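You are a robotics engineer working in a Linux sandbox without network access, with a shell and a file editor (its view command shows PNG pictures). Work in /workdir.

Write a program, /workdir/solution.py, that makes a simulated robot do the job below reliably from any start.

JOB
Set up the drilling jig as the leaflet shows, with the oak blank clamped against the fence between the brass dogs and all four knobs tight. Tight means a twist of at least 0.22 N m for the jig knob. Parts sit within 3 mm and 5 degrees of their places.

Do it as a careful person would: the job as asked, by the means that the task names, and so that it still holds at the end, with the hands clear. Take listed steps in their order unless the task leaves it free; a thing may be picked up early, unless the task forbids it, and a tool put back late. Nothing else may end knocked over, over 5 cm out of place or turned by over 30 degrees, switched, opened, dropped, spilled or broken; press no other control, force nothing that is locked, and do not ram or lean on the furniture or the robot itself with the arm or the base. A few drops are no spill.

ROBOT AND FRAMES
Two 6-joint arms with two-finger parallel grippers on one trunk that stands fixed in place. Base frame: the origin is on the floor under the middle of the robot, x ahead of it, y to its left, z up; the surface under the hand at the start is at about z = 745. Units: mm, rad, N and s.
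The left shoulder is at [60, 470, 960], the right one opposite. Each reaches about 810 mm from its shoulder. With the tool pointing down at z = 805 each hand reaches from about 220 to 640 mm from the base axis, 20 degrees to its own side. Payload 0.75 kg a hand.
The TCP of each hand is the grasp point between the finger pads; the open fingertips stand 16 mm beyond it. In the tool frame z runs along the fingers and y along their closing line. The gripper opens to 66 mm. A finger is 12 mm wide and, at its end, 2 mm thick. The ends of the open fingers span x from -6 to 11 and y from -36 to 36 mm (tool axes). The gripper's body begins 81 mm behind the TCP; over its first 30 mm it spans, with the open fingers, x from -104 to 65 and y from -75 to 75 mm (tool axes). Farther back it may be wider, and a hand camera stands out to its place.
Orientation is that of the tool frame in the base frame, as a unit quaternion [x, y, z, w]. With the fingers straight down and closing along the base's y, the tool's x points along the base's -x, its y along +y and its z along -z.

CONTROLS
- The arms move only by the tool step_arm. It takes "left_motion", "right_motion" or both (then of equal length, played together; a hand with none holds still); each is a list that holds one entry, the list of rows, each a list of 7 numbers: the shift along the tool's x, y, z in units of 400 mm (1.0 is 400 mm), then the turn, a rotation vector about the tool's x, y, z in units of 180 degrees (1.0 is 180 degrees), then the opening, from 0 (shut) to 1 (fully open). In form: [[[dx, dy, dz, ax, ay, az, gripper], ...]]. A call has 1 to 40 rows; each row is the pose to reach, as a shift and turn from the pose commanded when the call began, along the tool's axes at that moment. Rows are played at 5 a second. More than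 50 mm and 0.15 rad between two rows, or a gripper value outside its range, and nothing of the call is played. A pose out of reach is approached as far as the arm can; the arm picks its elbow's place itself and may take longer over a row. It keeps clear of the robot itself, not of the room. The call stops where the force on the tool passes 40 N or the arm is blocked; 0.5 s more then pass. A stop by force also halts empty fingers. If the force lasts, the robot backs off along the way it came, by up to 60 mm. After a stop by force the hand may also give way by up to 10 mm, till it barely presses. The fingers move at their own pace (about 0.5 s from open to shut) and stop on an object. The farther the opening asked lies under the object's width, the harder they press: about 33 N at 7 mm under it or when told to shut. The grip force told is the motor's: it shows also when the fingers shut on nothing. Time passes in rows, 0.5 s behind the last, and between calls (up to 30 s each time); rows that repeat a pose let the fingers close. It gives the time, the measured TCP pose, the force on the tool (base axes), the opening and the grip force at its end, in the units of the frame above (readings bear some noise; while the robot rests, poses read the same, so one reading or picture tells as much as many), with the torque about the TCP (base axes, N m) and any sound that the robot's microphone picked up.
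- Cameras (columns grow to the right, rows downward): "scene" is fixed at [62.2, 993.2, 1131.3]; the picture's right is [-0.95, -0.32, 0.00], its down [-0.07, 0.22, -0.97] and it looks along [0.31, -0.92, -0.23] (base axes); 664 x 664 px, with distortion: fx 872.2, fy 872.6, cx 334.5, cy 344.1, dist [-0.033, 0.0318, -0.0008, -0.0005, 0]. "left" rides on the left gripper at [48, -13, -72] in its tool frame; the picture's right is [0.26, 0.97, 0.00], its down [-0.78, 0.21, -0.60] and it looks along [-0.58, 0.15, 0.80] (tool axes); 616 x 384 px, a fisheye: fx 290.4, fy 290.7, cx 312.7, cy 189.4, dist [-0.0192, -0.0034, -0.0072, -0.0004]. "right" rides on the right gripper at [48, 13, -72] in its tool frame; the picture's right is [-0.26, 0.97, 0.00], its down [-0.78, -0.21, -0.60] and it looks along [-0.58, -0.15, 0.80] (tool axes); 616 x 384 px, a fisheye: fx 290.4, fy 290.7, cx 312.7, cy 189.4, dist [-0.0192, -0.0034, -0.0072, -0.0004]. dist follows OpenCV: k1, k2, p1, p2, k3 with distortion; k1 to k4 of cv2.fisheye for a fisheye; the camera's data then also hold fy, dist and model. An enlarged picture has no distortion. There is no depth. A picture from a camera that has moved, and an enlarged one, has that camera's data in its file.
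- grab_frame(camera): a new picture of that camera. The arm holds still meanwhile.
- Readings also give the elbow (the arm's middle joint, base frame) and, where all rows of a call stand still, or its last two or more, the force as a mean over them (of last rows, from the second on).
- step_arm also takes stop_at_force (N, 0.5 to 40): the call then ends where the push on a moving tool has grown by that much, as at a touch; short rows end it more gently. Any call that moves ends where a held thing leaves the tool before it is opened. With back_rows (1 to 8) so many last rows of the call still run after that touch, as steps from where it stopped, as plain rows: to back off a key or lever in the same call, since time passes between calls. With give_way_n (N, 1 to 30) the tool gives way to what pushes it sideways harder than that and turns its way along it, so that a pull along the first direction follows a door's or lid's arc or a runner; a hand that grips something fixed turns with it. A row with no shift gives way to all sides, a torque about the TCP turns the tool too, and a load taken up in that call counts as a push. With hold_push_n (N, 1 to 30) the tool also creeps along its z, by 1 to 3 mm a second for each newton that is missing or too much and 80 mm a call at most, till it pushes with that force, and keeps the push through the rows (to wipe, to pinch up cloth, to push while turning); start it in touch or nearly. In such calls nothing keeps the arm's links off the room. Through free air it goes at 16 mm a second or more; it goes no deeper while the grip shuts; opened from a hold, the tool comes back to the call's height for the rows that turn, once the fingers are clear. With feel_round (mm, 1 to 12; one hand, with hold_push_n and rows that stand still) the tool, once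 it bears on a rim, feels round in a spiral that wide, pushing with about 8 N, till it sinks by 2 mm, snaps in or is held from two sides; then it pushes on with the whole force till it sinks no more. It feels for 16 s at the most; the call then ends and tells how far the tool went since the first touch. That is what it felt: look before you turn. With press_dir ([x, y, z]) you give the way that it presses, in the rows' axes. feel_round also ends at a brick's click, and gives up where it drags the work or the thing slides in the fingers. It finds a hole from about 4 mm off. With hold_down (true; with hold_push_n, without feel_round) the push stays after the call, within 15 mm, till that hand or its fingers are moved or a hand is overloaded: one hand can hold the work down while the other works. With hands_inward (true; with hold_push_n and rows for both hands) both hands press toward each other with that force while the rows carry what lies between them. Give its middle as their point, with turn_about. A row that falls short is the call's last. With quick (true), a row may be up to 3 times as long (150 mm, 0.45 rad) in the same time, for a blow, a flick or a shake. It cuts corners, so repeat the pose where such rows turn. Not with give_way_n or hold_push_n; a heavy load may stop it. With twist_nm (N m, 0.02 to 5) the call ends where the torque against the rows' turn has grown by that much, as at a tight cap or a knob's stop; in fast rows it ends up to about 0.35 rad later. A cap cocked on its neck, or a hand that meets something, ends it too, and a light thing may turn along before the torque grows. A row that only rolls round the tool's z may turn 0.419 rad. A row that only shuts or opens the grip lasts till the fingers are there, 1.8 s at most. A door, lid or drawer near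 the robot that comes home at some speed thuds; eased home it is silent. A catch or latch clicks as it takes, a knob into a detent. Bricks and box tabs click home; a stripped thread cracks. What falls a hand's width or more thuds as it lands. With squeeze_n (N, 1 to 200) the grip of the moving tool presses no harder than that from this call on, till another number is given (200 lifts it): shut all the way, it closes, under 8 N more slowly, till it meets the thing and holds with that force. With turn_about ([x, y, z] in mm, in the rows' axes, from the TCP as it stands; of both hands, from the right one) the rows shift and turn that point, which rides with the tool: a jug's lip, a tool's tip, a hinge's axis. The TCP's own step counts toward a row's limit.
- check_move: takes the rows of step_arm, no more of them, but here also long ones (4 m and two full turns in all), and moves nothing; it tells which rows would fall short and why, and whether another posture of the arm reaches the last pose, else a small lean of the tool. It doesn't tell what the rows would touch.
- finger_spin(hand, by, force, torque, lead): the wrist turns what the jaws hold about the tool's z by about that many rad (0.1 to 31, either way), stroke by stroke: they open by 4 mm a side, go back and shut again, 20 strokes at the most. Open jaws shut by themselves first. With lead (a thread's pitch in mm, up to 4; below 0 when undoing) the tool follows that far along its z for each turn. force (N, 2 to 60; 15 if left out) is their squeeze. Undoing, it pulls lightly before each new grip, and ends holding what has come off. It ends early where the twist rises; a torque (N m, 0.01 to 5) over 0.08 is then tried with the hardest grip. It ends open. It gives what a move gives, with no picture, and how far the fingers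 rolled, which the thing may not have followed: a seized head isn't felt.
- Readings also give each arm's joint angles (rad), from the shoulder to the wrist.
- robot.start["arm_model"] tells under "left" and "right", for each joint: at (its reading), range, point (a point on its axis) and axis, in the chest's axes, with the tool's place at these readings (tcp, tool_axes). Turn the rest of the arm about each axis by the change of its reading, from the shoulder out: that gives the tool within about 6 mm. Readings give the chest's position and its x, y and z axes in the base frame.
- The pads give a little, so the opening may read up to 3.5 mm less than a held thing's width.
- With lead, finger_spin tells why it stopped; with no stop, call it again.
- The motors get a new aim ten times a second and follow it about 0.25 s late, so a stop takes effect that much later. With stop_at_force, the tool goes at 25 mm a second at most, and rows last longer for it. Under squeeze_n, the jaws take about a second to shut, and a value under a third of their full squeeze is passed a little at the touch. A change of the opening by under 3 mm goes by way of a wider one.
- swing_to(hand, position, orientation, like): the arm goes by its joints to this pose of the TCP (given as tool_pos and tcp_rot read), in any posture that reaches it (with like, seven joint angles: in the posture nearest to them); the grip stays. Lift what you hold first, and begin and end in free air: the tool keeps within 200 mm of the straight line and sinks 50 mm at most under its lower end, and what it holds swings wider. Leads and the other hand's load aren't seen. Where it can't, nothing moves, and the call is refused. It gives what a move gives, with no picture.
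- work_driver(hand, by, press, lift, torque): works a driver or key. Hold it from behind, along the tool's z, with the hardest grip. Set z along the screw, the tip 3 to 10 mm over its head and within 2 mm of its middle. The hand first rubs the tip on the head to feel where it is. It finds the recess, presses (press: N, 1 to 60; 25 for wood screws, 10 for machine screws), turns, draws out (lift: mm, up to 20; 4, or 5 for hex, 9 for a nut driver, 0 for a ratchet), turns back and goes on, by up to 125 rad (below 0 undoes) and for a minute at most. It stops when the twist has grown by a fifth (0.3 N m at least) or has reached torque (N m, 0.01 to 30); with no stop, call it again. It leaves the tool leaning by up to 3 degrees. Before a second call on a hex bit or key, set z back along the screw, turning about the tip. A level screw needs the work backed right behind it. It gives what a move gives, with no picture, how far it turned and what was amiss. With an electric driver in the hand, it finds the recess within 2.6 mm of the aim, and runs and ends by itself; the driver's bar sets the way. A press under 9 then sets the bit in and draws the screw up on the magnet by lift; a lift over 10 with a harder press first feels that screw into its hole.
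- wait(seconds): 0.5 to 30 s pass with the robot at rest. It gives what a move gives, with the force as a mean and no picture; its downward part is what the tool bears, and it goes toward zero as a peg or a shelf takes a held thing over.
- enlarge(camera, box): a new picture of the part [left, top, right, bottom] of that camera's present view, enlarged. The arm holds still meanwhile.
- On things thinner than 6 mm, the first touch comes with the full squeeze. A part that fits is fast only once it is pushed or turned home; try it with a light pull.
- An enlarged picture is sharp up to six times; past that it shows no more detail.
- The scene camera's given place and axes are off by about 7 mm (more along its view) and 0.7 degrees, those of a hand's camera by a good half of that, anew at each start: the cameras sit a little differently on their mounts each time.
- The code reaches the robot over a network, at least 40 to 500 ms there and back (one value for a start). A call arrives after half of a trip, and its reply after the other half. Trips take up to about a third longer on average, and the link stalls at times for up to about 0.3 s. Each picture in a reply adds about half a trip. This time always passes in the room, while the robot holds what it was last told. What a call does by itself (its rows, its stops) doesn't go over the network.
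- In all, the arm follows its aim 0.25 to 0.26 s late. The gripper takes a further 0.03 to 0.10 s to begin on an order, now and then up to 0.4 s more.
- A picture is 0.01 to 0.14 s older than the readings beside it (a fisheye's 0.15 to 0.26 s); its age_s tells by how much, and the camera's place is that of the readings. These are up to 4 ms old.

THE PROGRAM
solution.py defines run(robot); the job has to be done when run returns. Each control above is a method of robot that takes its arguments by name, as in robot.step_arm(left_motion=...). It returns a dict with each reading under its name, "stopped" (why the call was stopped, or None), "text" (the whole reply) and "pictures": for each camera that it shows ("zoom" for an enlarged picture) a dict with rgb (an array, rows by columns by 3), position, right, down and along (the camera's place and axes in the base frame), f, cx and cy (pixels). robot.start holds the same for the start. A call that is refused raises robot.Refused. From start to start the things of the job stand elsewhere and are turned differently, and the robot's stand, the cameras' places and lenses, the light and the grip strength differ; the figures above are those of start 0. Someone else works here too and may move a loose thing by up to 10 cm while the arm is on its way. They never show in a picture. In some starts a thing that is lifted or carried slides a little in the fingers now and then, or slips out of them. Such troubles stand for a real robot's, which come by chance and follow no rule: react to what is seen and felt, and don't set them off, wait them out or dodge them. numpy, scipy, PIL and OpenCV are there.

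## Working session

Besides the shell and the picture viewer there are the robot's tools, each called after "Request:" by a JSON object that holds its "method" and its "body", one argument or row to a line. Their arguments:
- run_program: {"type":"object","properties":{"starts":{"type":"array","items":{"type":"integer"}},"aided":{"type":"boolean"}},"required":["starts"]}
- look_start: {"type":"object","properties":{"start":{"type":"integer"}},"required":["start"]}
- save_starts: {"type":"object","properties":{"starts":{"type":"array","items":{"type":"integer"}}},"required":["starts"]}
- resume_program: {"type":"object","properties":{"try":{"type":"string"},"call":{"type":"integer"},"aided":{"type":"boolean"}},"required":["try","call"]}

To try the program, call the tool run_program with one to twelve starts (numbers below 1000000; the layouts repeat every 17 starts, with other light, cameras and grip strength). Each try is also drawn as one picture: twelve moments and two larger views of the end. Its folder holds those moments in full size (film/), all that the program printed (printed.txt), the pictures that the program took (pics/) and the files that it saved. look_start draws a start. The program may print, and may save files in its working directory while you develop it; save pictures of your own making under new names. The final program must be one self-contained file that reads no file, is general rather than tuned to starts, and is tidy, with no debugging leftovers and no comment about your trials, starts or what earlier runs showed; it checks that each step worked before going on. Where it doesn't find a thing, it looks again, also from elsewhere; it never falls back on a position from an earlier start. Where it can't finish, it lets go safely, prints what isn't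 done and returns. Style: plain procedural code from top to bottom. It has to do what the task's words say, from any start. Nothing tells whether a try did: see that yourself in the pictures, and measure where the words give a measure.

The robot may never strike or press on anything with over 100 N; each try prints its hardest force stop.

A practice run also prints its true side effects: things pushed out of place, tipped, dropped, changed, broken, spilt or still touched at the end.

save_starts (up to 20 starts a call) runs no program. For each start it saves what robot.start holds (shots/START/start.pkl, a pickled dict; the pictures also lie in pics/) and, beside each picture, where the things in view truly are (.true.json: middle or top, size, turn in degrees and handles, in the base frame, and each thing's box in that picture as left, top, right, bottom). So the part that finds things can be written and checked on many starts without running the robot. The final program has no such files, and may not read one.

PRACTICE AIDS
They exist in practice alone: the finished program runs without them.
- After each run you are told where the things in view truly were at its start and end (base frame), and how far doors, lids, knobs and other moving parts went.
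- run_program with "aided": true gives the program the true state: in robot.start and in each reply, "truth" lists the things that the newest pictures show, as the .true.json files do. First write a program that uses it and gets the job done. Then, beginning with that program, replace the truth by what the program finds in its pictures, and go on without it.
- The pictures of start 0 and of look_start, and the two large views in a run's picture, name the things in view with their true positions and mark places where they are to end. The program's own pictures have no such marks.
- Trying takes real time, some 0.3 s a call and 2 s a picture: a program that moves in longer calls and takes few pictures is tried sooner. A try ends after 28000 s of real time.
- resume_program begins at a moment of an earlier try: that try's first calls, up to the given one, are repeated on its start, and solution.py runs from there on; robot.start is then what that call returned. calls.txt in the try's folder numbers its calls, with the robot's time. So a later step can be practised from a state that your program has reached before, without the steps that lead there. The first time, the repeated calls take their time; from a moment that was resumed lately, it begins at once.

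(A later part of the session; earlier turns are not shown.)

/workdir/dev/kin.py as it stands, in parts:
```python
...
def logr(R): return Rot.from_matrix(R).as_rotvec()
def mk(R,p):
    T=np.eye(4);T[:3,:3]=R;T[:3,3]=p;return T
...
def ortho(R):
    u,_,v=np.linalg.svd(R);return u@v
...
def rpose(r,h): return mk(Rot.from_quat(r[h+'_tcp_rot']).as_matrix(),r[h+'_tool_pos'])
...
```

Request:
{"method": "run_program", "body": {
  "starts": [0,5,13],
  "aided": true
}}

```text
start 0: the program ran to its end; ended at 95 s after 66 calls; force stops 0; side effects: none; picture: runs/004_start0/film.png
truly, at the start (base frame, mm): drilling jig plate middle [470.0, -170.0, 796.0], turned -90.0 degrees; square insert middle [450.0, 50.0, 765.0], turned -90.0 degrees; cherry fence middle [320.0, -170.0, 774.0], turned -90.0 degrees; oak blank middle [535.0, -450.0, 765.0], turned -90.0 degrees; brass dog middle [535.0, 40.0, 776.0], turned -90.0 degrees; blue heel post middle [388.0, 193.0, 778.0], turned 73.0 degrees; red clamp arm middle [410.0, -458.0, 763.0], turned 90.0 degrees; brass dog middle [535.0, 100.0, 776.0], turned -90.0 degrees; blue heel post middle [528.0, 165.0, 778.0], turned 71.0 degrees; red clamp arm middle [367.0, -590.0, 752.0], turned -90.0 degrees; wide washer middle [358.0, 40.0, 765.0], turned -90.0 degrees; wide washer middle [358.0, -380.0, 765.0], turned -90.0 degrees; wide washer middle [302.0, 40.0, 765.0], turned -90.0 degrees; wide washer middle [302.0, -380.0, 765.0], turned -90.0 degrees; jig knob middle [315.0, 110.0, 767.0], turned -90.0 degrees; jig knob middle [315.0, -450.0, 767.0], turned -90.0 degrees
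truly, at the end (base frame, mm): drilling jig plate middle [470.0, -170.0, 796.0], turned -90.0 degrees; square insert middle [450.0, 50.0, 765.0], turned -90.0 degrees; cherry fence middle [320.0, -170.0, 774.0], turned -90.0 degrees; oak blank middle [535.0, -450.0, 765.0], turned -90.0 degrees; brass dog middle [535.0, 40.0, 776.0], turned -90.0 degrees; blue heel post middle [388.0, 193.0, 778.0], turned 73.0 degrees; red clamp arm middle [410.0, -458.0, 763.0], turned 90.0 degrees; brass dog middle [535.0, 100.0, 776.0], turned -90.0 degrees; blue heel post middle [528.0, 165.0, 778.0], turned 71.0 degrees; red clamp arm middle [367.0, -590.0, 752.0], turned -90.0 degrees; wide washer middle [358.0, 40.0, 765.0], turned -90.0 degrees; wide washer middle [358.0, -380.0, 765.0], turned -90.0 degrees; wide washer middle [302.0, 40.0, 765.0], turned -90.0 degrees; wide washer middle [302.0, -380.0, 765.0], turned -90.0 degrees; jig knob middle [315.0, 110.0, 767.0], turned -90.0 degrees; jig knob middle [315.0, -450.0, 767.0], turned -90.0 degrees
-17. 892.] [ 2.  0. -9. -2.  9. -6.] None [ 0.1 -0.2  0.3]
right [ 457. -201.  924.] [ 2. 17. -1.  6. -5.  4.] None [0.1 0.2 0.3]
right [363. -72. 904.] [-0. -7. 11. -4. -7. -2.] None [0.2 0.  0.2]
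right [ 339. -251.  940.] [ 0.  6.  2. 13. -8. -5.] None [ 0.5  0.  -0. ]
right [483. -94. 923.] [-3. -9. 13.  8. -3. -4.] None [ 0.3 -0.3 -0.4]
right [ 398. -301.  930.] [ 0. 13. -1. 14. -1. -0.] None [-0.3  0.2 -0.2]
right [ 308. -160.  917.] [ -3. -12.  10.   4.  -1.  -9.] None [ 0.6 -0.2  0.1]
right [ 413. -252.  947.] [  2. -11.  11.  13.  -1.   8.] None [0.3 0.5 0.6]
right [328. -61. 935.] [-5. -9.  5.  2.  4. -7.] None [-0.2  0.1  0. ]
right [ 336. -312.  948.] [ 8. 12. -5. 12. -6.  6.] None [0.2 0.1 0.4]
right [ 352. -338.  932.] [  1.   1. -13.  23.   2. -17.] None [ 0.3 -0.   0.4]
right [ 341. -123.  944.] [ -1. -11.  18.  -0.  -8.  -2.] None [-0.1 -0.1 -0.7]
right [ 470. -196.  927.] [ 0. -6.  7.  5. -4.  3.] None [ 0.1  0.3 -0.5]
right [ 458. -319.  946.] [-3.  7.  6. 15. -3. -0.] None [ 0.5 -0.1  0.2]
right [ 431. -279.  912.] [ -1. -10.  17.   8. -10.  -2.] None [ 0.2 -0.1 -0.2]
right [ 320. -125.  910.] [ -1. -11.   7.   3.   1.  -6.] None [ 0.4 -0.4 -0.6]
right [ 489. -257.  901.] [ -5. -14.  22.   6.  -7.  -0.] None [ 0.3  0.3 -0.6]
right [ 433. -296.  910.] [-15.  11.  -0.  23.   1. -12.] None [ 0.2 -0.1  0.1]
right [411. -55. 938.] [ -6.   2. -13.   5.   7.  -7.] None [-0.3  0.4  0.3]
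right [ 321. -271.  903.] [ -0.   6. -14.   9.   7.   0.] None [-0.2 -0.1 -0. ]
right [485. -77. 943.] [-2. -9.  5.  7.  6. -7.] None [ 0.1 -0.2 -0.4]
right [ 431. -170.  886.] [ -1.   1. -11.   6.   2.   4.] None [ 0.3  0.1 -0.2]
right [ 330. -420. 1000.] [ -8.   8.   4.  16. -11.  -9.] None [ 0.1 -0.2 -0.4]
left [338.  -4. 941.] [  2. -13.  21.  -4.  -5.  11.] None [-0.3  0.1  0.3]
left [314. -13. 923.] [-1. -5.  9. -2. -4. -5.] None [ 0.3 -0.4  0.1]
left [341. -75. 902.] [  3.  16. -31.  -9.  22.  -4.] None [ 0.3  0.1 -0.2]
left [390. -68. 931.] [  1.  42. -42.  -6.  24.  11.] None [-0.1 -0.2  0.3]
left [332. -29. 893.] [ -2.  20. -14.  -4.   2.  -3.] None [ 0.4  0.4 -0.2]
left [405. -25. 880.] [  2.  14. -34.  -7.  31.  11.] None [ 0.2  0.2 -0.3]
left [355. -13. 901.] [ -2.  25. -11.   3.   2.  -6.] None [0.3 0.2 0.1]
left [334. -60. 904.] [  3.  -4.   8. -11.   1.  -9.] None [-0.2 -0.3 -0.1]
left [383. -44. 911.] [ 1. 23. -8. -2.  8.  7.] None [-0.5 -0.1 -0.4]
left [383. -66. 899.] [ -4.   4. -10.  -2.  12.   1.] None [ 0.1  0.  -0. ]
end 1797926543.7318876

start 5: the program ran to its end; ended at 114 s after 66 calls; force stops 0; side effects: none; picture: runs/004_start5/film.png
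truly, at the start (base frame, mm): drilling jig plate middle [470.0, -70.0, 796.0], turned -90.0 degrees; square insert middle [448.0, 133.0, 765.0], turned -84.0 degrees; cherry fence middle [320.0, -70.0, 774.0], turned -90.0 degrees; oak blank middle [535.0, -350.0, 765.0], turned -90.0 degrees; brass dog middle [535.0, 140.0, 776.0], turned -90.0 degrees; blue heel post middle [384.0, 328.0, 778.0], turned -39.0 degrees; red clamp arm middle [460.0, -330.0, 763.0], turned 0.0 degrees; brass dog middle [535.0, 200.0, 776.0], turned -90.0 degrees; blue heel post middle [585.0, 183.0, 778.0], turned 73.0 degrees; red clamp arm middle [392.0, -411.0, 763.0], turned 179.0 degrees; wide washer middle [358.0, 140.0, 765.0], turned -90.0 degrees; wide washer middle [358.0, -280.0, 765.0], turned -90.0 degrees; wide washer middle [302.0, 140.0, 765.0], turned -90.0 degrees; wide washer middle [302.0, -280.0, 765.0], turned -90.0 degrees; jig knob middle [299.0, 205.0, 767.0], turned -40.0 degrees; jig knob middle [315.0, -350.0, 767.0], turned -90.0 degrees
truly, at the end (base frame, mm): drilling jig plate middle [470.0, -70.0, 796.0], turned -90.0 degrees; square insert middle [448.0, 133.0, 765.0], turned -84.0 degrees; cherry fence middle [320.0, -70.0, 774.0], turned -90.0 degrees; oak blank middle [535.0, -350.0, 765.0], turned -90.0 degrees; brass dog middle [535.0, 140.0, 776.0], turned -90.0 degrees; blue heel post middle [384.0, 328.0, 778.0], turned -39.0 degrees; red clamp arm middle [460.0, -330.0, 763.0], turned 0.0 degrees; brass dog middle [535.0, 200.0, 776.0], turned -90.0 degrees; blue heel post middle [585.0, 183.0, 778.0], turned 73.0 degrees; red clamp arm middle [392.0, -411.0, 763.0], turned 179.0 degrees; wide washer middle [358.0, -280.0, 765.0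], turned -90.0 degrees; wide washer middle [302.0, 140.0, 765.0], turned -90.0 degrees; wide washer middle [302.0, -280.0, 765.0], turned -90.0 degrees; jig knob middle [299.0, 205.0, 767.0], turned -40.0 degrees; jig knob middle [315.0, -350.0, 767.0], turned -90.0 degrees; jig knob middle [335.0, 282.0, 767.0], turned -90.0 degrees
[ 457. -101.  924.] [ -1.  -0. -31.   7.  24.   3.] None [ 0.3 -0.3  0.5]
right [ 339. -151.  940.] [ 7.  4. -2.  4. -1.  5.] None [ 0.4 -0.  -0.5]
right [483.   6. 923.] [ -5.  -4.   7.   8.   2. -11.] None [ 0.2 -0.  -1. ]
right [ 398. -201.  930.] [ 7. 16. -8. 10. -1.  6.] None [ 0.1 -0.3  0.1]
right [308. -60. 917.] [  0. -16.  13.  -3.  -2.   5.] None [0.4 0.4 0.4]
right [ 413. -152.  947.] [ -3. -13.  25.   9. -11.   1.] None [ 0.1  0.1 -0. ]
right [328.  39. 935.] [ -3.  -5.   5.   1.  -1. -11.] None [-0.1  0.2  0.3]
right [ 336. -212.  948.] [-3.  6. -6. 12. -2. -6.] None [-0.4  0.1 -0. ]
right [ 352. -238.  932.] [ -6.  -3. -10.  12.   0. -14.] None [0.  0.4 0.3]
right [341. -23. 944.] [-3. -1. -3. -3.  4. -3.] None [ 0.1  0.  -0.2]
right [470. -96. 927.] [-3. 10. -6.  4.  3.  6.] None [-0.2 -0.1 -0.7]
right [ 458. -219.  946.] [-13.  18.  -7.  12.  -6.  -3.] None [0.2 0.3 0.3]
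right [ 431. -179.  912.] [ -5. -11.  20.   2. -11.  -8.] None [0.2 0.2 0.4]
right [320. -25. 910.] [  1. -11.  15.  -0.  -7.  -4.] None [ 0.4 -0.2 -0.7]
right [ 489. -157.  901.] [  3. -13.  20.   2.  -8.  11.] None [0.1 0.  0.3]
right [ 433. -196.  910.] [ -3.  15. -13.  14.  10. -10.] None [ 0.5  0.1 -0. ]
right [ 321. -171.  903.] [-1. 12. -4.  0. -8. -7.] None [ 0.4 -0.1 -0.1]
right [ 336. -107.  899.] [ 4. -6. 13.  4. -0. -4.] None [ 0.  -0.2 -0.5]
right [419.  -4. 922.] [ -7. -11.  17.   8.  -6.  -9.] None [ 0.3 -0.  -0.1]
right [372. -69. 881.] [-4. -7. -3. -1. -8. 13.] None [ 0.2  0.2 -0. ]
right [ 490. -151.  948.] [ 1.  0.  1.  5. -1.  9.] None [-0.2  0.2 -0.1]
right [369.  19. 882.] [-4. -3. -4. -1.  4. -8.] None [0.2 0.  0.7]
right [ 330. -420. 1000.] [ -3.  11.   1.  16. -13.  -2.] None [-0.2 -0.  -0.6]
left [314.  87. 923.] [ 1. -1.  9. -4. -3. 11.] None [ 0.   0.5 -0.4]
left [329. -66. 892.] [ -4.  -6.  18. -10.   2.  -5.] None [-0.7 -0.1  0.4]
left [481.  31. 934.] [  1.  15. -29.  -6.  18.  15.] None [ 0.3  0.2 -0.4]
left [341. -99. 917.] [  4.  11. -11. -13.  14.   6.] None [ 0.2  0.5 -0.8]
left [ 325. -109.  907.] [  4.  10.  -9. -13.  11.   6.] None [0.4 0.2 0.6]
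left [423.  82. 908.] [  5.  18. -33.   3.  23.  16.] None [-0.6 -0.3 -0.8]
left [341.  25. 902.] [-2. 17. -1. -5.  4. -8.] None [-0.6  0.   0.2]
left [333. -75. 910.] [  1.   3.  -3. -11.  16.   1.] None [ 0.1 -0.2 -0.1]
left [431.  43. 909.] [  4.  35. -21.  -1.  11.   1.] None [-0.5 -0.7 -0.5]
left [338. -78. 911.] [ -6.  32. -33. -13.  16.  -2.] None [ 0.   0.1 -0.1]
end 1797926562.9125721

start 13: the program ran to its end; ended at 100 s after 66 calls; force stops 0; side effects: none; picture: runs/004_start13/film.png
truly, at the start (base frame, mm): drilling jig plate middle [453.0, -41.0, 796.0], turned -88.0 degrees; square insert middle [450.0, 150.0, 765.0], turned -90.0 degrees; cherry fence middle [320.0, -70.0, 774.0], turned -90.0 degrees; oak blank middle [535.0, -350.0, 765.0], turned -90.0 degrees; brass dog middle [554.0, 153.0, 776.0], turned 42.0 degrees; blue heel post middle [267.0, 268.0, 778.0], turned -17.0 degrees; red clamp arm middle [460.0, -330.0, 763.0], turned 0.0 degrees; brass dog middle [535.0, 200.0, 776.0], turned -90.0 degrees; blue heel post middle [552.0, 308.0, 778.0], turned 14.0 degrees; red clamp arm middle [404.0, -330.0, 763.0], turned 0.0 degrees; wide washer middle [358.0, 140.0, 765.0], turned -90.0 degrees; wide washer middle [358.0, -280.0, 765.0], turned -90.0 degrees; wide washer middle [302.0, 140.0, 765.0], turned -90.0 degrees; wide washer middle [302.0, -280.0, 765.0], turned -90.0 degrees; jig knob middle [315.0, 210.0, 767.0], turned -90.0 degrees; jig knob middle [315.0, -350.0, 767.0], turned -90.0 degrees
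truly, at the end (base frame, mm): drilling jig plate middle [453.0, -41.0, 796.0], turned -88.0 degrees; square insert middle [450.0, 150.0, 765.0], turned -90.0 degrees; cherry fence middle [320.0, -70.0, 774.0], turned -90.0 degrees; oak blank middle [535.0, -350.0, 765.0], turned -90.0 degrees; brass dog middle [554.0, 153.0, 776.0], turned 42.0 degrees; blue heel post middle [267.0, 268.0, 778.0], turned -17.0 degrees; red clamp arm middle [460.0, -330.0, 763.0], turned 0.0 degrees; brass dog middle [535.0, 200.0, 776.0], turned -90.0 degrees; red clamp arm middle [404.0, -330.0, 763.0], turned 0.0 degrees; wide washer middle [358.0, 140.0, 765.0], turned -90.0 degrees; wide washer middle [358.0, -280.0, 765.0], turned -90.0 degrees; wide washer middle [302.0, 140.0, 765.0], turned -90.0 degrees; wide washer middle [302.0, -280.0, 765.0], turned -90.0 degrees; jig knob middle [315.0, 210.0, 767.0], turned -90.0 degrees; jig knob middle [315.0, -350.0, 767.0], turned -90.0 degrees; jig knob middle [335.0, 282.0, 767.0], turned -90.0 degrees
one [-0.1 -0.2 -0.5]
right [440. -72. 924.] [ 2. -8. -2.  4. -3. 10.] None [ 0.3 -0.2  0.3]
right [ 322. -122.  940.] [ 6.  4.  2.  1. -4.  3.] None [ 0.2 -0.2  0.1]
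right [466.  35. 923.] [-5. -3.  3.  5.  4. -0.] None [ 0.4 -0.   0.4]
right [ 381. -172.  930.] [ 8. 10. -5.  6.  2. 11.] None [ 0.2 -0.  -0. ]
right [291. -31. 917.] [ -5. -13.  22.  -3. -14.  -5.] None [ 0.5 -0.   0.3]
right [ 396. -123.  947.] [ -2. -14.  17.   4.  -5.   2.] None [ 0.4  0.  -0.2]
right [311.  68. 935.] [-0. -4. -3. -1. 11. -2.] None [ 0.5 -0.1  0.1]
right [ 319. -183.  948.] [ 1.  9. -3.  6. -5.  0.] None [-0.   0.3 -0. ]
right [ 335. -209.  932.] [-3.  2. -6.  2. -2.  1.] None [-0.  -0.1 -0.3]
right [324.   6. 944.] [ -3.  19. -37.  -3.  17.   1.] None [-0.1  0.2 -0. ]
right [453. -67. 927.] [  2.  21. -15.  -4.   9.   9.] None [ 0.2 -0.1 -0. ]
right [ 441. -190.  946.] [-7. 15. -5.  8.  3.  2.] None [ 0.4  0.1 -0.6]
right [ 414. -150.  912.] [ -4. -15.  15.   2.  -2.  -4.] None [ 0.4  0.2 -0. ]
right [303.   4. 910.] [ 2. -8. 12. -5. -4. -1.] None [ 0.5 -0.2  0. ]
right [ 472. -128.  901.] [-4. -3.  6.  5. -4.  3.] None [ 0.   0.1 -0.2]
right [ 416. -167.  910.] [ -5.  12.  -1.  10.  -0. -11.] None [0.7 0.2 0.4]
right [ 304. -142.  903.] [ 3.  7.  4.  3. -9. -3.] None [0.1 0.3 0.5]
right [319. -78. 899.] [  3. -15.  24.  -2. -11.   4.] None [0.4 0.4 0.5]
right [402.  25. 922.] [ -3. -10.  12.   2.  -6.  -1.] None [ 0.3 -0.1  0.2]
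right [355. -40. 881.] [ -4.  -1. -17.   2.   8.   8.] None [-0.  -0.3 -0. ]
right [ 473. -122.  948.] [-5. -7.  6. 10.  1.  0.] None [ 0.3  0.2 -0. ]
right [ 307. -135.  925.] [-2.  5. -7.  3.  6. -2.] None [ 0.1  0.3 -0. ]
right [ 330. -420. 1000.] [-1. -4. 19. 17. -4. -0.] None [ 0.1  0.  -0.3]
left [447.  38. 928.] [ -1.  10. -13.  -9.   9.  15.] None [-0.4 -0.5  0.2]
left [297. 116. 923.] [ -4.  23. -11.  -8.  -5.  -1.] None [-0.1 -0.3  0.1]
left [312. -37. 892.] [ -6.   1.   7. -12.   6.  -4.] None [ 0.1  0.3 -0. ]
left [464.  60. 934.] [ 3. -5. 12. -7. -2. 13.] None [-0.3 -0.2 -0.4]
left [305. -89. 887.] [ -5.   6. -12.  -7.  14.  -4.] None [0.3 0.  0.3]
left [365.  22. 893.] [  0.   5. -15. -10.  11.  15.] None [ 0.2 -0.1 -0.4]
left [324. -70. 917.] [-6. 27. -4. -7.  1. -5.] None [ 0.5  0.2 -0. ]
left [308. -80. 907.] [-3. 10. -9. -7. 13. -5.] None [ 0.1 -0.  -0.1]
left [406. 111. 908.] [  3.   7. -13.  -1.   9.  12.] None [ 0.5  0.3 -0.3]
left [336. -24. 925.] [  2.  12. -21.  -6.  20. -10.] None [-0.3 -0.2  0. ]
end 1797926548.7029197
```

```bash
cd /workdir; head -1 runs/004_start*/printed.txt; python3 - <<'EOF'
import pickle, numpy as np
from PIL import Image, ImageDraw
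s,log=pickle.load(open('runs/004_start0/log.pkl','rb'))
P=[e for e in log if 'pic' in e]
M=Image.new('RGB',(616*3,384*3))
for j,i in enumerate([0,2,3,6,9,14,21,23,27]):
    im=Image.fromarray(P[i]['pic']['rgb']); ImageDraw.Draw(im).text((5,5),str(i),fill='red'); M.paste(im,(616*(j%3),384*(j//3)))
M.save('v/a.png')
EOF
```

```text
==> runs/004_start0/printed.txt <==
begin 1797926384.6302981

==> runs/004_start13/printed.txt <==
begin 1797926384.3819375

==> runs/004_start5/printed.txt <==
begin 1797926383.7651935
```

View /workdir/v/a.png

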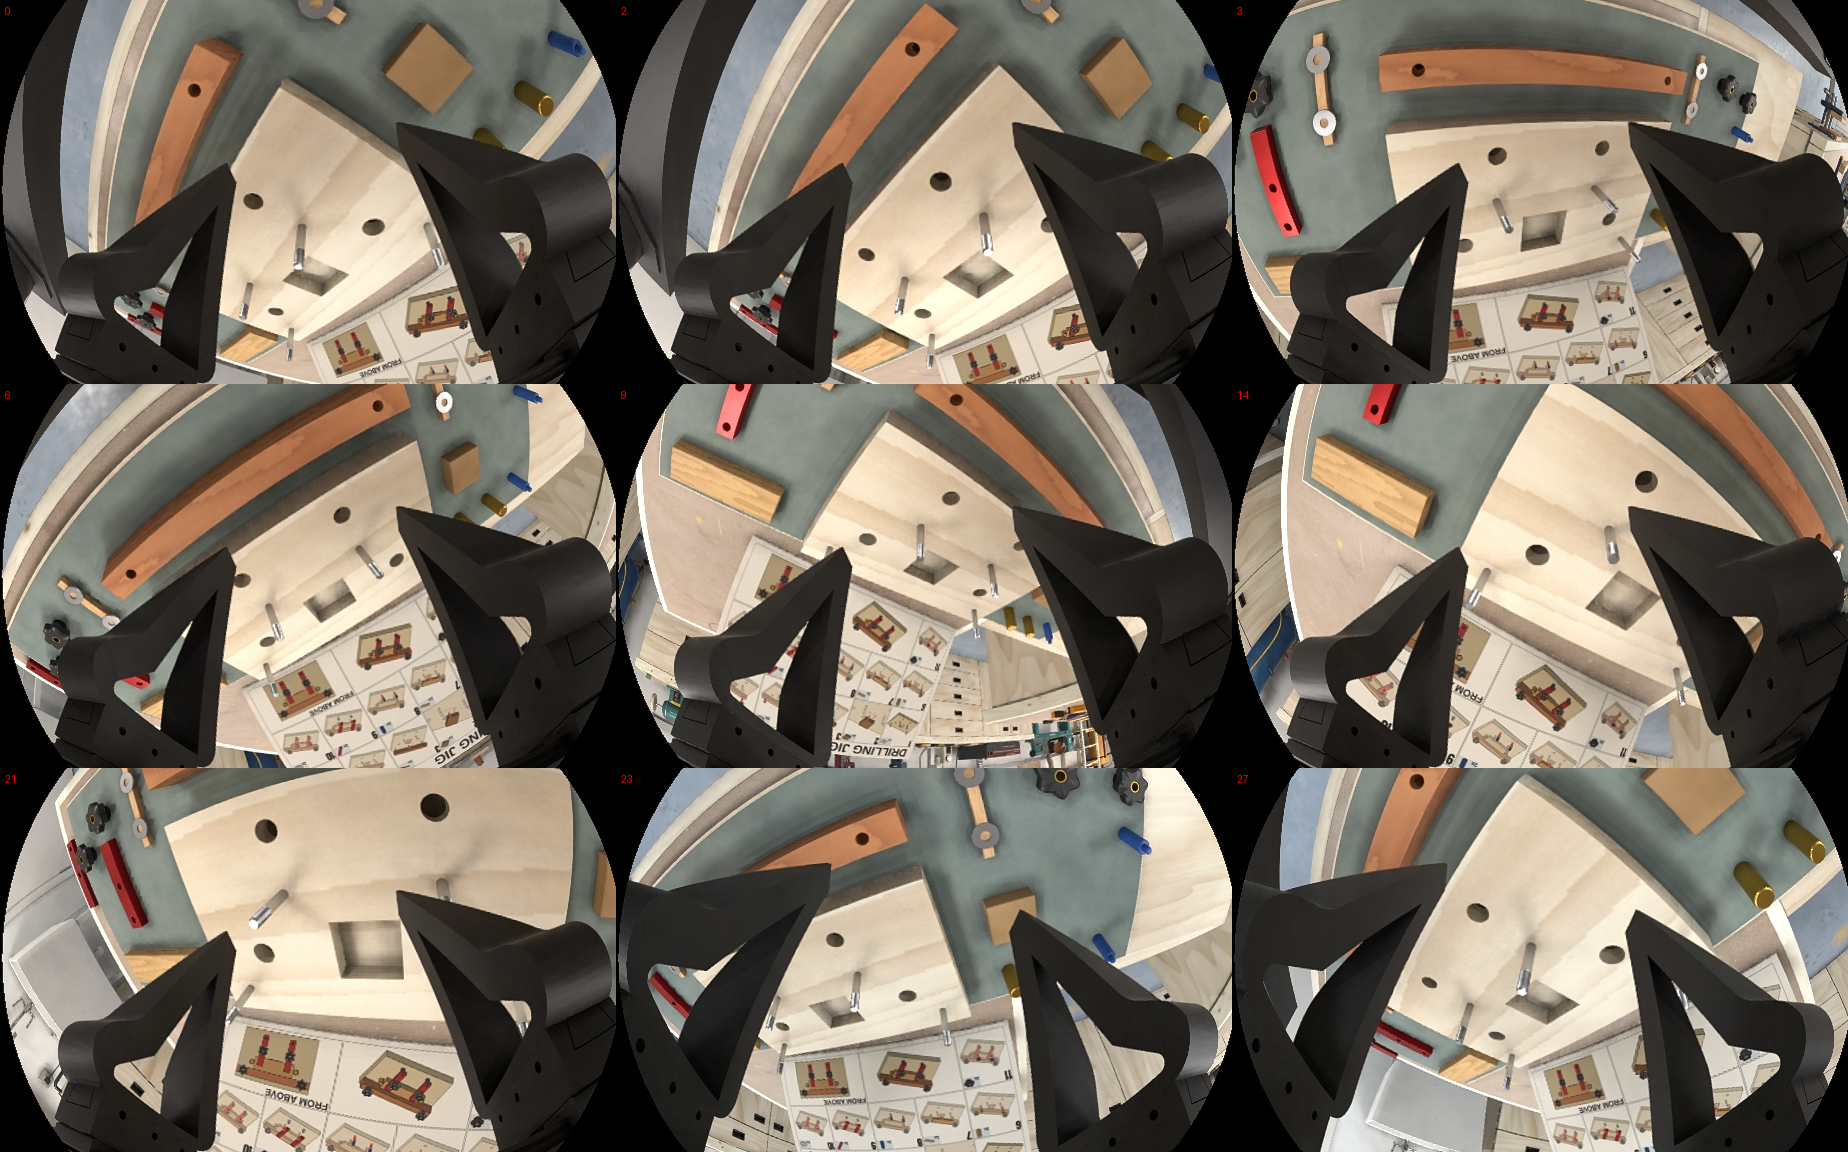

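```bash
cd /workdir; cat > dev/vis.py <<'EOF'
import numpy as np, cv2
from kin import *
def campose(pic):
    return mk(ortho(np.array([pic['right'],pic['down'],pic['along']]).T),pic['position'])
def proj(pic,C,P):
    Q=(np.asarray(P,float)-C[:3,3])@C[:3,:3]
    m=pic.get('model')
    if m=='fisheye':
        r=np.hypot(Q[...,0],Q[...,1])+1e-9; t=np.arctan2(r,Q[...,2]); k=pic['dist']; t2=np.minimum(t*t,2.0)
        s=t*(1+t2*(k[0]+t2*(k[1]+t2*(k[2]+t2*k[3]))))/r
        x,y=Q[...,0]*s,Q[...,1]*s
    else:
        z=np.maximum(Q[...,2],1e-3); x,y=Q[...,0]/z,Q[...,1]/z
        if m=='radial':
            k=pic['dist']; r2=np.minimum(x*x+y*y,1); s=1+r2*(k[0]+r2*(k[1]+r2*k[4]))
            x,y=x*s+2*k[2]*x*y+k[3]*(r2+2*x*x),y*s+k[2]*(r2+2*y*y)+2*k[3]*x*y
    return np.stack([x*pic['f']+pic['cx'],y*pic.get('fy',pic['f'])+pic['cy']],-1)
def rays(pic,C,uv):
    uv=np.asarray(uv,float)
    x=(uv[...,0]-pic['cx'])/pic['f']; y=(uv[...,1]-pic['cy'])/pic.get('fy',pic['f'])
    m=pic.get('model')
    if m=='fisheye':
        rd=np.hypot(x,y)+1e-9; t=rd.copy(); k=pic['dist']
        for _ in range(8):
            t2=np.minimum(t*t,2.0); t=rd/(1+t2*(k[0]+t2*(k[1]+t2*(k[2]+t2*k[3]))))
        d=np.stack([x/rd*np.sin(t),y/rd*np.sin(t),np.cos(t)],-1)
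    else:
        if m=='radial':
            k=pic['dist']; x0,y0=x,y
            for _ in range(5):
                r2=x*x+y*y; s=1+r2*(k[0]+r2*(k[1]+r2*k[4]))
                x,y=(x0-2*k[2]*x*y-k[3]*(r2+2*x*x))/s,(y0-k[2]*(r2+2*y*y)-2*k[3]*x*y)/s
        d=np.stack([x,y,np.ones_like(x)],-1); d/=np.linalg.norm(d,axis=-1,keepdims=True)
    return d@C[:3,:3].T
def onplane(pic,C,uv,z):
    d=rays(pic,C,uv); return C[:3,3]+d*((z-C[2,3])/d[...,2])[...,None]
def topview(pic,C,z,x0,x1,y0,y1,res=1.):
    X,Y=np.meshgrid(np.arange(x1,x0,-res),np.arange(y1,y0,-res),indexing='ij')
    uv=proj(pic,C,np.stack([X,Y,np.full_like(X,z)],-1)).astype(np.float32)
    return cv2.remap(pic['rgb'],uv[...,0],uv[...,1],cv2.INTER_LINEAR)
EOF
cat > dev/t1.py <<'EOF'
import pickle
from vis import *
from PIL import Image
s=pickle.load(open('../shots/9/start.pkl','rb'))
pic=s['pictures']['scene']; C=campose(pic)
a=topview(pic,C,786,470-130,470+130,-170-200,-170+200,0.5)
s=pickle.load(open('../shots/8/start.pkl','rb'))
pic=s['pictures']['scene']; C=campose(pic)
b=topview(pic,C,786,520-130,520+130,-220-200,-220+200,0.5)
Image.fromarray(np.hstack([a,b])).save('../v/a.png')
EOF
cd dev; python3 t1.py
```

```text
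(no output)
```

View /workdir/v/a.png

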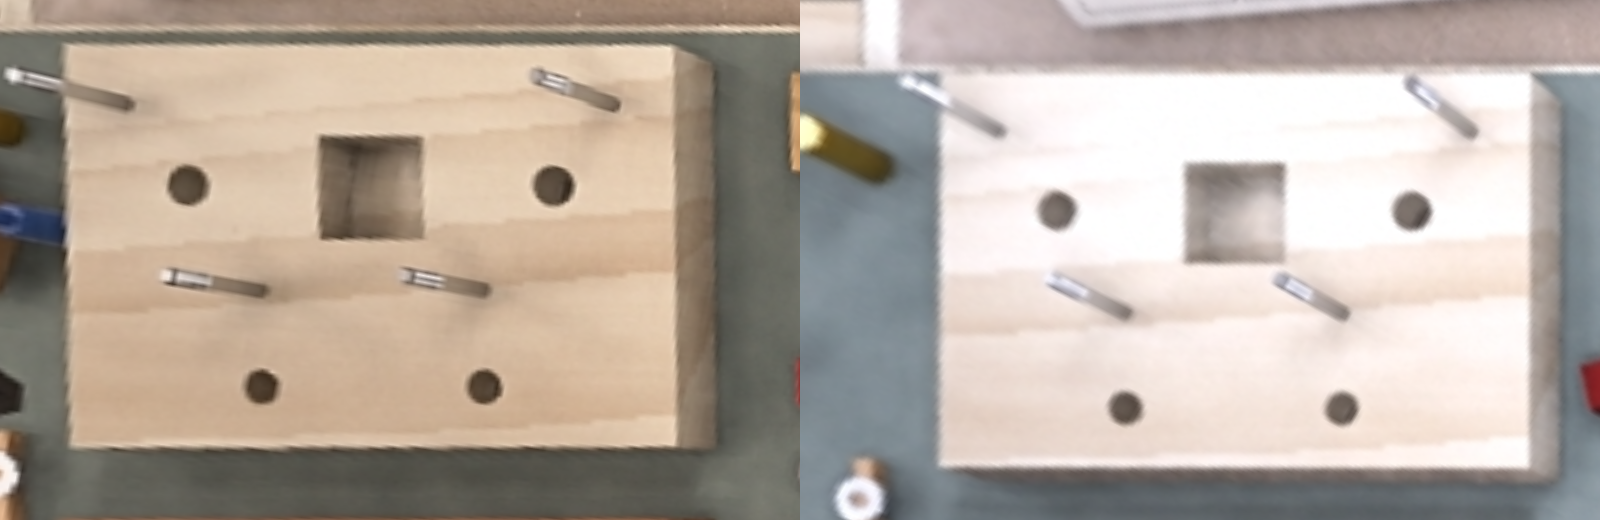

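```bash
cd /workdir/dev; cat >> vis.py <<'EOF'

def seg(a,b,out,faces,step=4.,kind=0):
    a,b=np.array(a,float),np.array(b,float); L=np.linalg.norm(b-a); n=max(2,int(L/step))
    t=(np.arange(n)+.5)/n
    P=a+t[:,None]*(b-a)
    return np.hstack([P,np.tile(np.r_[(b-a)/L,faces[0],faces[1],kind],(n,1))])
def ring(c,r,up,n=24,hole=False,kind=0):
    a=np.arange(n)*2*np.pi/n; R=np.c_[np.cos(a),np.sin(a),0*a]; D=np.c_[-np.sin(a),np.cos(a),0*a]
    U=np.tile([0,0,up],(n,1))
    return np.hstack([np.array(c)+r*R,D,U,U if hole else R,np.full((n,1),kind)])
def boxedges(c,h,step=4.,kind=0,bottom=True):
    E=[];I=np.eye(3);c=np.array(c,float)
    for k in range(3):
        i,j=(k+1)%3,(k+2)%3
        for si in(-1,1):
            for sj in(-1,1):
                m=c+si*h[i]*I[i]+sj*h[j]*I[j]
                if not bottom and m[2]<c[2]-1e-6: continue
                E.append(seg(m-h[k]*I[k],m+h[k]*I[k],None,(si*I[i],sj*I[j]),step,kind))
    return np.vstack(E)
def sides(c,r,z0,z1,eye,step=3.,kind=0):
    v=eye[:2]-np.array(c[:2]); d=np.linalg.norm(v)
    if d<=r+.5: return np.zeros((0,13))
    a0=np.arctan2(v[1],v[0]); E=[]
    for s in(-1,1):
        a=a0+s*np.arccos(r/d); p=np.array(c[:2])+r*np.array([np.cos(a),np.sin(a)]); f=np.r_[v/d,0]
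        E.append(seg([*p,z0],[*p,z1],None,(f,f),step,kind))
    return np.vstack(E)
def facing(E,eye):
    V=eye-E[:,:3]; V/=np.linalg.norm(V,axis=1)[:,None]
    return np.maximum((V*E[:,6:9]).sum(1),(V*E[:,9:12]).sum(1))>0.05
def fingermask(rgb,grow=4):
    g=cv2.GaussianBlur(rgb,(0,0),1).max(2)
    m=(g<62).astype(np.uint8)
    m=cv2.morphologyEx(m,cv2.MORPH_OPEN,np.ones((3,3),np.uint8))
    n,l=cv2.connectedComponents(m)
    ids=set(l[-1])|set(l[:,0])|set(l[:,-1]); ids.discard(0)
    m=np.isin(l,list(ids)).astype(np.uint8)
    return cv2.dilate(m,np.ones((2*grow+1,2*grow+1),np.uint8))>0
def measure(img,uv,n,r,mask=None,thr=6):
    s=np.arange(-r-1.5,r+1.51,0.5); t=np.c_[-n[:,1],n[:,0]]
    prof=0
    for o in(-1,0,1):
        X=(uv[:,None]+o*t[:,None]+s[None,:,None]*n[:,None]).astype(np.float32)
        prof=prof+cv2.remap(img,X[...,0],X[...,1],cv2.INTER_LINEAR,borderMode=cv2.BORDER_REPLICATE)/3
    g=np.linalg.norm(prof[:,4:]-prof[:,:-4],axis=2)/2; s=s[2:-2]
    peak=(g[:,1:-1]>=g[:,:-2])&(g[:,1:-1]>g[:,2:])
    sc=np.where(peak,np.minimum(g[:,1:-1],40)*np.exp(-.5*(s[1:-1]/(r*.7))**2),0)
    if mask is not None:
        X=np.round(uv[:,None]+s[None,1:-1,None]*n[:,None]).astype(int)
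        sc[mask[np.clip(X[...,1],0,mask.shape[0]-1),np.clip(X[...,0],0,mask.shape[1]-1)]]=0
    k=sc.argmax(1)+1; i=np.arange(len(k)); a,b,c=g[i,k-1],g[i,k],g[i,k+1]
    off=s[k]+0.25*(a-c)/np.minimum(a-2*b+c,-1e-6)
    return off,(sc.max(1)>0)&(b>thr),b
def observe(pic,C,P,D,r,mask):
    uv=proj(pic,C,P); t=proj(pic,C,P+.3*D)-uv; L=np.linalg.norm(t,axis=1)+1e-9; n=np.c_[-t[:,1],t[:,0]]/L[:,None]
    H,W=pic['rgb'].shape[:2]
    ok=(uv[:,0]>3)&(uv[:,0]<W-4)&(uv[:,1]>3)&(uv[:,1]<H-4)&((P-C[:3,3])@C[:3,2]>5)
    ui=np.clip(np.round(uv).astype(int),0,[W-1,H-1])
    if mask is not None: ok&=~mask[ui[:,1],ui[:,0]]
    if 'img' not in pic: pic['img']=pic['rgb'].astype(np.float32)
    off,good,g=measure(pic['img'],uv,n,r,mask)
    return uv,n,off,ok&good,ok
def delta(d): return mk(rot(d[3:6]),d[:3])
def draw(pic,C,P,scale=2,col=(0,255,0),im=None):
    if im is None: im=cv2.resize(pic['rgb'],None,fx=scale,fy=scale,interpolation=cv2.INTER_CUBIC)
    for u,v in (proj(pic,C,P)+.5)*scale-.5:
        if abs(u)<5000 and abs(v)<5000: cv2.circle(im,(int(round(u)),int(round(v))),1 if scale>2 else 0,col,-1)
    return im
EOF
cat > t2.py <<'EOF'
import pickle,sys
from vis import *
from PIL import Image
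G=dict(top=30.,dx=30.,dy=90.,dr=10.,hx=-70.,hy=55.,hr=8.5,px=30.,ph=25.5,cx=-22.,cy=55.,fx=70.,fy=120.,sr=4.,L=150.,W=100.)
def plate(G,eye):
    z=G['top'];Z=np.array([0,0,1.]);E=[]
    def rect(cx,hx,hy,step,kind):
        c=[(cx-hx,-hy),(cx+hx,-hy),(cx+hx,hy),(cx-hx,hy)]
        n=[int(2*round(hx/5)*5/step),int(2*round(hy/5)*5/step)]
        for i in range(4):
            a,b=np.array([*c[i],z]),np.array([*c[(i+1)%4],z])
            E.append(seg(a,b,None,(Z,Z),np.linalg.norm(b-a)/(n[i%2]+.5),kind))
    rect(0,G['W'],G['L'],6,0); rect(G['px'],G['ph'],G['ph'],3,1)
    for s in(-1,1):
        E.append(ring([G['dx'],s*G['dy'],z],G['dr'],1,hole=True,kind=2)); E.append(ring([G['hx'],s*G['hy'],z],G['hr'],1,hole=True,kind=2))
        E.append(sides([G['cx'],s*G['cy']],G['sr'],33,63,eye,kind=3)); E.append(sides([G['fx'],s*G['fy']],G['sr'],33,63,eye,kind=3))
    return np.vstack(E)
def fitcam(pic,C,Tp,mask,radii):
    for r in radii:
        eye=(inv(Tp)@C)[:3,3]; E=plate(G,eye); P=E[:,:3]@Tp[:3,:3].T+Tp[:3,3]; D=E[:,3:6]@Tp[:3,:3].T
        uv,n,off,ok,vis=observe(pic,C,P,D,r,mask)
        Jm=np.stack([((proj(pic,C@delta(np.eye(6)[k]*(.1 if k<3 else .001)),P)-uv)*n).sum(1)/(.1 if k<3 else .001) for k in range(6)],1)
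        d=np.zeros(6)
        for it in range(6):
            w=ok/(1+((off-Jm@d)/(r/4))**2)**2
            d=np.linalg.solve(Jm.T@(Jm*w[:,None])+np.diag([.01]*3+[100]*3),Jm.T@(w*off))
        C=C@delta(d)
    res=off-Jm@d
    return C,(ok&(abs(res)<.7)).sum()/max(1,vis.sum()),np.median(abs(res[ok])),P
def coarse(pic,C,Tp,mask):
    g=cv2.GaussianBlur(pic['rgb'].astype(np.float32),(0,0),1.5)
    f=np.clip((g[...,0]-110)/50,0,1)*(g[...,2]>.55*g[...,0])*(g[...,0]>g[...,1]*.99)
    f=np.where(mask,.5,f).astype(np.float32)-.5
    pts=[];w=[]
    for s in(-1,1):
        for c in([30,s*90],[-70,s*55]):
            for a in np.arange(8)*np.pi/4:
                pts+=[[c[0]+4*np.cos(a),c[1]+4*np.sin(a)],[c[0]+16*np.cos(a),c[1]+16*np.sin(a)]];w+=[-1.5,1]
        for t in np.linspace(-1,1,9):
            pts+=[[s*94,t*140],[s*108,t*140],[t*90,s*144],[t*90,s*158]];w+=[1,-1,1,-1]
    P=np.c_[pts,np.full(len(pts),30.)]@Tp[:3,:3].T+Tp[:3,3];w=np.array(w)
    best=[]
    for rz in np.radians(np.arange(-6,6.1,2)):
      for rx in np.radians(np.arange(-9,9.1,1)):
        for ry in np.radians(np.arange(-9,9.1,1)):
            C2=C@delta(np.array([0,0,0,rx,ry,rz])); uv=proj(pic,C2,P).astype(np.float32)
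            best.append((float(cv2.remap(f,uv[None,:,0],uv[None,:,1],cv2.INTER_LINEAR)[0]@w),rx,ry,rz))
    b=max(best); return C@delta(np.array([0,0,0,*b[1:]]))
if __name__=='__main__':
  for st in (0,5,13):
    s,log=pickle.load(open(f'../runs/004_start{st}/log.pkl','rb'))
    pl=[t for t in s['truth'] if 'plate' in t['name']][0]
    Tp=mk(rot([0,0,np.radians(pl['yaw']+90)]),[*pl['centre'][:2],756])
    out=[];ims=[]
    for e in log:
        if 'pic' not in e: continue
        pic=e['pic'];C0=campose(pic);mask=fingermask(pic['rgb'])
        C=coarse(pic,C0,Tp,mask)
        C,fr,med,P=fitcam(pic,C,Tp,mask,[14,12,10,8,6,4,3,2,2])
        pic.pop('img')
        Tt=rpose(e['r'],e['h']); Tr=C@inv(C0)@Tt
        print(st,e['h'],np.round(Tt[:3,3]),'%.2f %.2f'%(fr,med),'dTCP',np.round(Tr[:3,3]-Tt[:3,3],1),'rot',np.round(np.degrees(logr(C[:3,:3]@C0[:3,:3].T)),2),'intool',np.round(np.degrees(logr(Tt[:3,:3].T@Tr[:3,:3])),2))
        e['C']=C;e['fr']=fr;e['Tp']=Tp;out.append(e);ims.append(draw(pic,C,P))
    pickle.dump((s,out),open(f'fit{st}.pkl','wb'))
    if st==0: Image.fromarray(np.vstack([np.hstack([ims[0],ims[3]]),np.hstack([ims[21],ims[27]])])).save('../v/a.png')
EOF
python3 t2.py | head -66
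```

```text
0 right [397. -16. 894.] 0.93 0.12 dTCP [-5.9 13.1  3.9] rot [-0.15 -3.32  0.51] intool [-2.08 -2.61 -0.49]
0 right [ 457. -199.  916.] 0.87 0.15 dTCP [-8.8  5.1  5.2] rot [-1.01 -2.97  1.62] intool [ 1.69 -2.32 -2.06]
0 right [362. -73. 904.] 0.90 0.11 dTCP [-5.3 11.2  3.9] rot [-0.33 -3.28  0.98] intool [-1.5  -2.92 -1.03]
0 right [ 339. -249.  938.] 0.94 0.11 dTCP [-8.1 -1.6  2.3] rot [-1.91 -2.68  1.12] intool [ 2.67 -1.19 -1.88]
0 right [481. -95. 924.] 0.87 0.14 dTCP [-6.1 13.8  9.8] rot [-0.37 -3.12  1.63] intool [-2.64 -0.15 -2.35]
0 right [ 398. -298.  926.] 0.79 0.09 dTCP [-4.4 -5.4  1.5] rot [-2.37 -2.4   1.21] intool [ 3.11  1.37 -1.15]
0 right [ 306. -162.  918.] 0.93 0.11 dTCP [-10.7  10.    6.4] rot [ 0.11 -2.99  2.02] intool [-1.18 -2.13 -2.66]
0 right [ 408. -250.  949.] 0.92 0.11 dTCP [-6.2 -1.6  3. ] rot [-1.79 -2.82  1.04] intool [ 3.18 -0.55 -1.36]
0 right [328. -64. 937.] 0.92 0.09 dTCP [-8.3  8.7  5.5] rot [-0.12 -3.22  1.08] intool [-1.   -2.57 -1.99]
0 right [ 336. -307.  946.] 0.92 0.12 dTCP [-6.8 -1.7  4.7] rot [-1.5  -2.77  1.51] intool [ 2.57 -0.59 -2.29]
0 right [ 354. -333.  935.] 0.92 0.10 dTCP [-6.9  0.1  5.7] rot [-1.27 -2.7   1.99] intool [ 2.32 -0.97 -2.55]
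0 right [ 339. -125.  945.] 0.90 0.11 dTCP [-6.8  8.2  3.5] rot [-0.48 -3.34  1.03] intool [ 0.5  -3.37 -0.92]
0 right [ 469. -196.  929.] 0.87 0.14 dTCP [-8.7 -0.5  2. ] rot [-1.86 -2.76  0.83] intool [ 2.73 -1.07 -1.77]
0 right [ 455. -318.  941.] 0.95 0.10 dTCP [-5.1  0.7  7.4] rot [-1.54 -2.82  1.73] intool [ 3.27 -0.31 -1.59]
0 right [ 428. -280.  911.] 0.92 0.13 dTCP [-5.  2.  6.] rot [-1.38 -3.01  1.84] intool [ 3.22 -1.35 -1.46]
0 right [ 319. -126.  914.] 0.94 0.12 dTCP [-9.  11.8  4.7] rot [ 0.29 -3.05  1.96] intool [-0.93 -3.09 -1.68]
0 right [ 486. -260.  902.] 0.80 0.13 dTCP [-4.2 -1.5  4. ] rot [-2.06 -2.76  1.08] intool [ 3.53  0.38 -0.66]
0 right [ 433. -298.  906.] 0.93 0.10 dTCP [-5.8 -1.3  5.2] rot [-1.67 -2.64  1.75] intool [ 2.83  0.02 -2.19]
0 right [414. -56. 940.] 0.93 0.13 dTCP [-4.2 14.   3.7] rot [-0.32 -3.48  0.36] intool [-2.73 -2.21 -0.09]
0 right [ 323. -268.  904.] 0.88 0.15 dTCP [-5.8  2.6  4.8] rot [-0.97 -2.93  1.81] intool [ 2.18 -2.17 -1.83]
0 right [483. -78. 947.] 0.90 0.13 dTCP [-7.7 15.6  8.8] rot [-0.23 -3.26  1.65] intool [-2.91 -1.14 -1.89]
0 right [ 432. -168.  889.] 0.88 0.17 dTCP [-6.7  9.9  4. ] rot [-0.69 -3.22  1.45] intool [ 0.83 -3.49 -0.3 ]
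0 left [336.  -1. 940.] 0.93 0.10 dTCP [ 6.3 -3.1  1.1] rot [ 0.28 -1.46 -0.06] intool [-1.28 -0.71  0.29]
0 left [314. -11. 923.] 0.89 0.12 dTCP [ 6.6 -2.   2.3] rot [ 0.04 -1.52 -0.12] intool [-0.84 -1.27  0.05]
0 left [340. -76. 902.] 0.91 0.15 dTCP [ 5.9 -0.7  0.5] rot [ 0.24 -1.42  0.21] intool [-0.7  -1.27  0.03]
0 left [391. -69. 918.] 0.91 0.14 dTCP [ 5.7 -2.9  0.6] rot [ 0.44 -1.41  0.22] intool [-1.27 -0.74  0.29]
0 left [334. -29. 885.] 0.89 0.16 dTCP [ 6.6 -2.1 -1.3] rot [ 0.34 -1.55  0.03] intool [-1.11 -1.14  0.01]
0 left [405. -25. 882.] 0.94 0.13 dTCP [ 5.2 -5.3  1.4] rot [ 0.5  -1.42  0.05] intool [-1.48 -0.09  0.21]
0 left [355. -13. 890.] 0.91 0.13 dTCP [ 5.1 -4.   5.2] rot [-0.15 -1.39 -0.53] intool [-0.6  -1.29  0.46]
0 left [333. -58. 903.] 0.93 0.13 dTCP [ 6.4 -1.9 -1.2] rot [ 0.4  -1.44  0.18] intool [-1.06 -1.07  0.03]
0 left [382. -43. 899.] 0.94 0.10 dTCP [ 5.1 -3.6  1.2] rot [ 0.54 -1.31 -0.11] intool [-1.24 -0.38  0.58]
0 left [385. -64. 899.] 0.91 0.13 dTCP [ 5.8 -2.3  0.5] rot [ 0.45 -1.41  0.09] intool [-1.12 -0.92  0.34]
5 right [459. -98. 933.] 0.86 0.16 dTCP [-6.6  2.2  2.4] rot [ 0.33 -0.44  0.  ] intool [-0.15 -0.53  0.  ]
5 right [ 336. -148.  940.] 0.88 0.14 dTCP [-5.2  0.2  3.9] rot [ 0.3  -0.47 -0.17] intool [-0.12 -0.57 -0.07]
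5 right [483.   4. 923.] 0.90 0.19 dTCP [-1.   5.9  5.9] rot [ 0.47 -1.07  0.01] intool [-1.14  0.27 -0.1 ]
5 right [ 397. -195.  926.] 0.92 0.12 dTCP [-3.6 -3.4  3.5] rot [-0.02 -0.26 -0.11] intool [ 0.25 -0.14  0.04]
5 right [306. -63. 920.] 0.92 0.14 dTCP [-5.6  5.3  3. ] rot [ 0.54 -0.58  0.07] intool [-0.69 -0.4  -0.1 ]
5 right [ 409. -154.  946.] 0.91 0.11 dTCP [-5.1 -0.8  3.8] rot [ 0.12 -0.32 -0.11] intool [ 0.14 -0.33  0.03]
5 right [329.  37. 935.] 0.91 0.10 dTCP [-4.   4.9  3.8] rot [ 0.58 -0.68 -0.16] intool [-0.81 -0.39 -0.06]
5 right [ 338. -210.  948.] 0.91 0.15 dTCP [-6.5 -0.9  2.5] rot [ 0.17 -0.38  0.05] intool [ 0.17 -0.37 -0.09]
5 right [ 355. -236.  935.] 0.89 0.15 dTCP [-6.5 -0.7  2.2] rot [ 0.14 -0.3   0.17] intool [ 0.12 -0.32 -0.15]
5 right [343. -24. 946.] 0.89 0.12 dTCP [-4.8  5.1  2.9] rot [ 0.46 -0.5  -0.21] intool [-0.51 -0.47  0.13]
5 right [471. -96. 924.] 0.88 0.14 dTCP [-5.8 -0.3  3.5] rot [ 0.17 -0.41 -0.17] intool [ 0.05 -0.47 -0.01]
5 right [ 462. -221.  939.] 0.92 0.09 dTCP [-6.  -0.8  3.2] rot [ 0.15 -0.44 -0.01] intool [ 0.3  -0.35  0.07]
5 right [ 430. -183.  911.] 0.88 0.12 dTCP [-5.5  0.7  3.1] rot [ 0.19 -0.37 -0.01] intool [ 0.11 -0.4   0.04]
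5 right [318. -26. 912.] 0.91 0.15 dTCP [-6.   6.1  1.4] rot [ 0.54 -0.54  0.1 ] intool [-0.61 -0.47  0.01]
5 right [ 486. -156.  902.] 0.81 0.14 dTCP [-4.1 -1.4  4.1] rot [-0.03 -0.26 -0.14] intool [ 0.22 -0.15  0.13]
5 right [ 433. -195.  907.] 0.92 0.12 dTCP [-5.  -2.   2.8] rot [ 0.11 -0.31  0.02] intool [ 0.2  -0.25 -0.04]
5 right [ 322. -170.  899.] 0.90 0.19 dTCP [-5.6  2.3  3.4] rot [ 0.29 -0.44 -0.08] intool [-0.09 -0.52  0.04]
5 right [ 331. -107.  898.] 0.91 0.15 dTCP [-4.7  0.8  3.7] rot [ 0.17 -0.43 -0.21] intool [ 0.   -0.5   0.01]
5 right [419.  -8. 922.] 0.88 0.13 dTCP [-3.5  6.1  4.3] rot [ 0.48 -0.8   0.02] intool [-0.91 -0.2  -0.13]
5 right [375. -68. 886.] 0.88 0.12 dTCP [-6.5  5.9  0.2] rot [ 0.55 -0.51  0.25] intool [-0.62 -0.49  0.03]
5 right [ 489. -150.  948.] 0.91 0.12 dTCP [-4.3 -3.8  2.9] rot [-0.09 -0.44 -0.12] intool [ 0.46 -0.04  0.01]
5 right [371.  18. 884.] 0.90 0.14 dTCP [-2.9  6.9  2.1] rot [ 0.56 -0.76 -0.04] intool [-0.9  -0.29  0.01]
5 left [314.  88. 922.] 0.81 0.28 dTCP [ 0.6 -2.4  2. ] rot [-2.06  0.54  1.73] intool [ 1.93 -0.43 -1.9 ]
5 left [331. -61. 888.] 0.88 0.18 dTCP [1.4 1.8 3. ] rot [-1.91  0.8   1.83] intool [ 1.99  0.43 -1.87]
5 left [481.  31. 933.] 0.82 0.18 dTCP [ 3.1 -2.4  5.9] rot [-1.79  0.41  1.68] intool [ 0.7  -2.01 -1.27]
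5 left [340. -99. 914.] 0.91 0.15 dTCP [-0.4  3.1  2.8] rot [-2.02  0.99  1.47] intool [ 1.59  0.99 -1.92]
5 left [ 324. -108.  903.] 0.92 0.17 dTCP [-0.9  3.   2.8] rot [-2.01  1.09  1.4 ] intool [ 1.4   1.21 -1.94]
5 left [422.  80. 908.] 0.88 0.17 dTCP [ 2.3 -3.3  1.1] rot [-1.74  0.09  1.52] intool [ 1.39 -1.67 -0.78]
5 left [342.  27. 893.] 0.87 0.21 dTCP [ 2.  -0.3  2.9] rot [-2.13  0.58  1.89] intool [ 2.12 -0.45 -1.93]
5 left [332. -72. 908.] 0.86 0.16 dTCP [1.2 2.2 2.9] rot [-2.01  0.92  1.73] intool [ 1.84  0.33 -2.1 ]
5 left [431.  42. 896.] 0.89 0.16 dTCP [-0.7 -2.1  2.1] rot [-2.23  0.42  1.02] intool [ 1.61 -0.6  -1.8 ]
5 left [344. -77. 902.] 0.90 0.16 dTCP [1.3 1.9 3.3] rot [-1.9   0.83  1.64] intool [ 1.96  0.52 -1.71]
13 right [440. -69. 929.] 0.83 0.17 dTCP [ 0.5  5.1 -0.9] rot [-1.05 -1.73  3.29] intool [ 0.89 -1.08 -3.6 ]
13 right [ 320. -120.  938.] 0.81 0.19 dTCP [ 0.4  4.9 -1.5] rot [-0.44 -2.06  3.08] intool [ 1.02 -0.37 -3.57]Exception ignored on flushing sys.stdout:
BrokenPipeError: [Errno 32] Broken pipe
```

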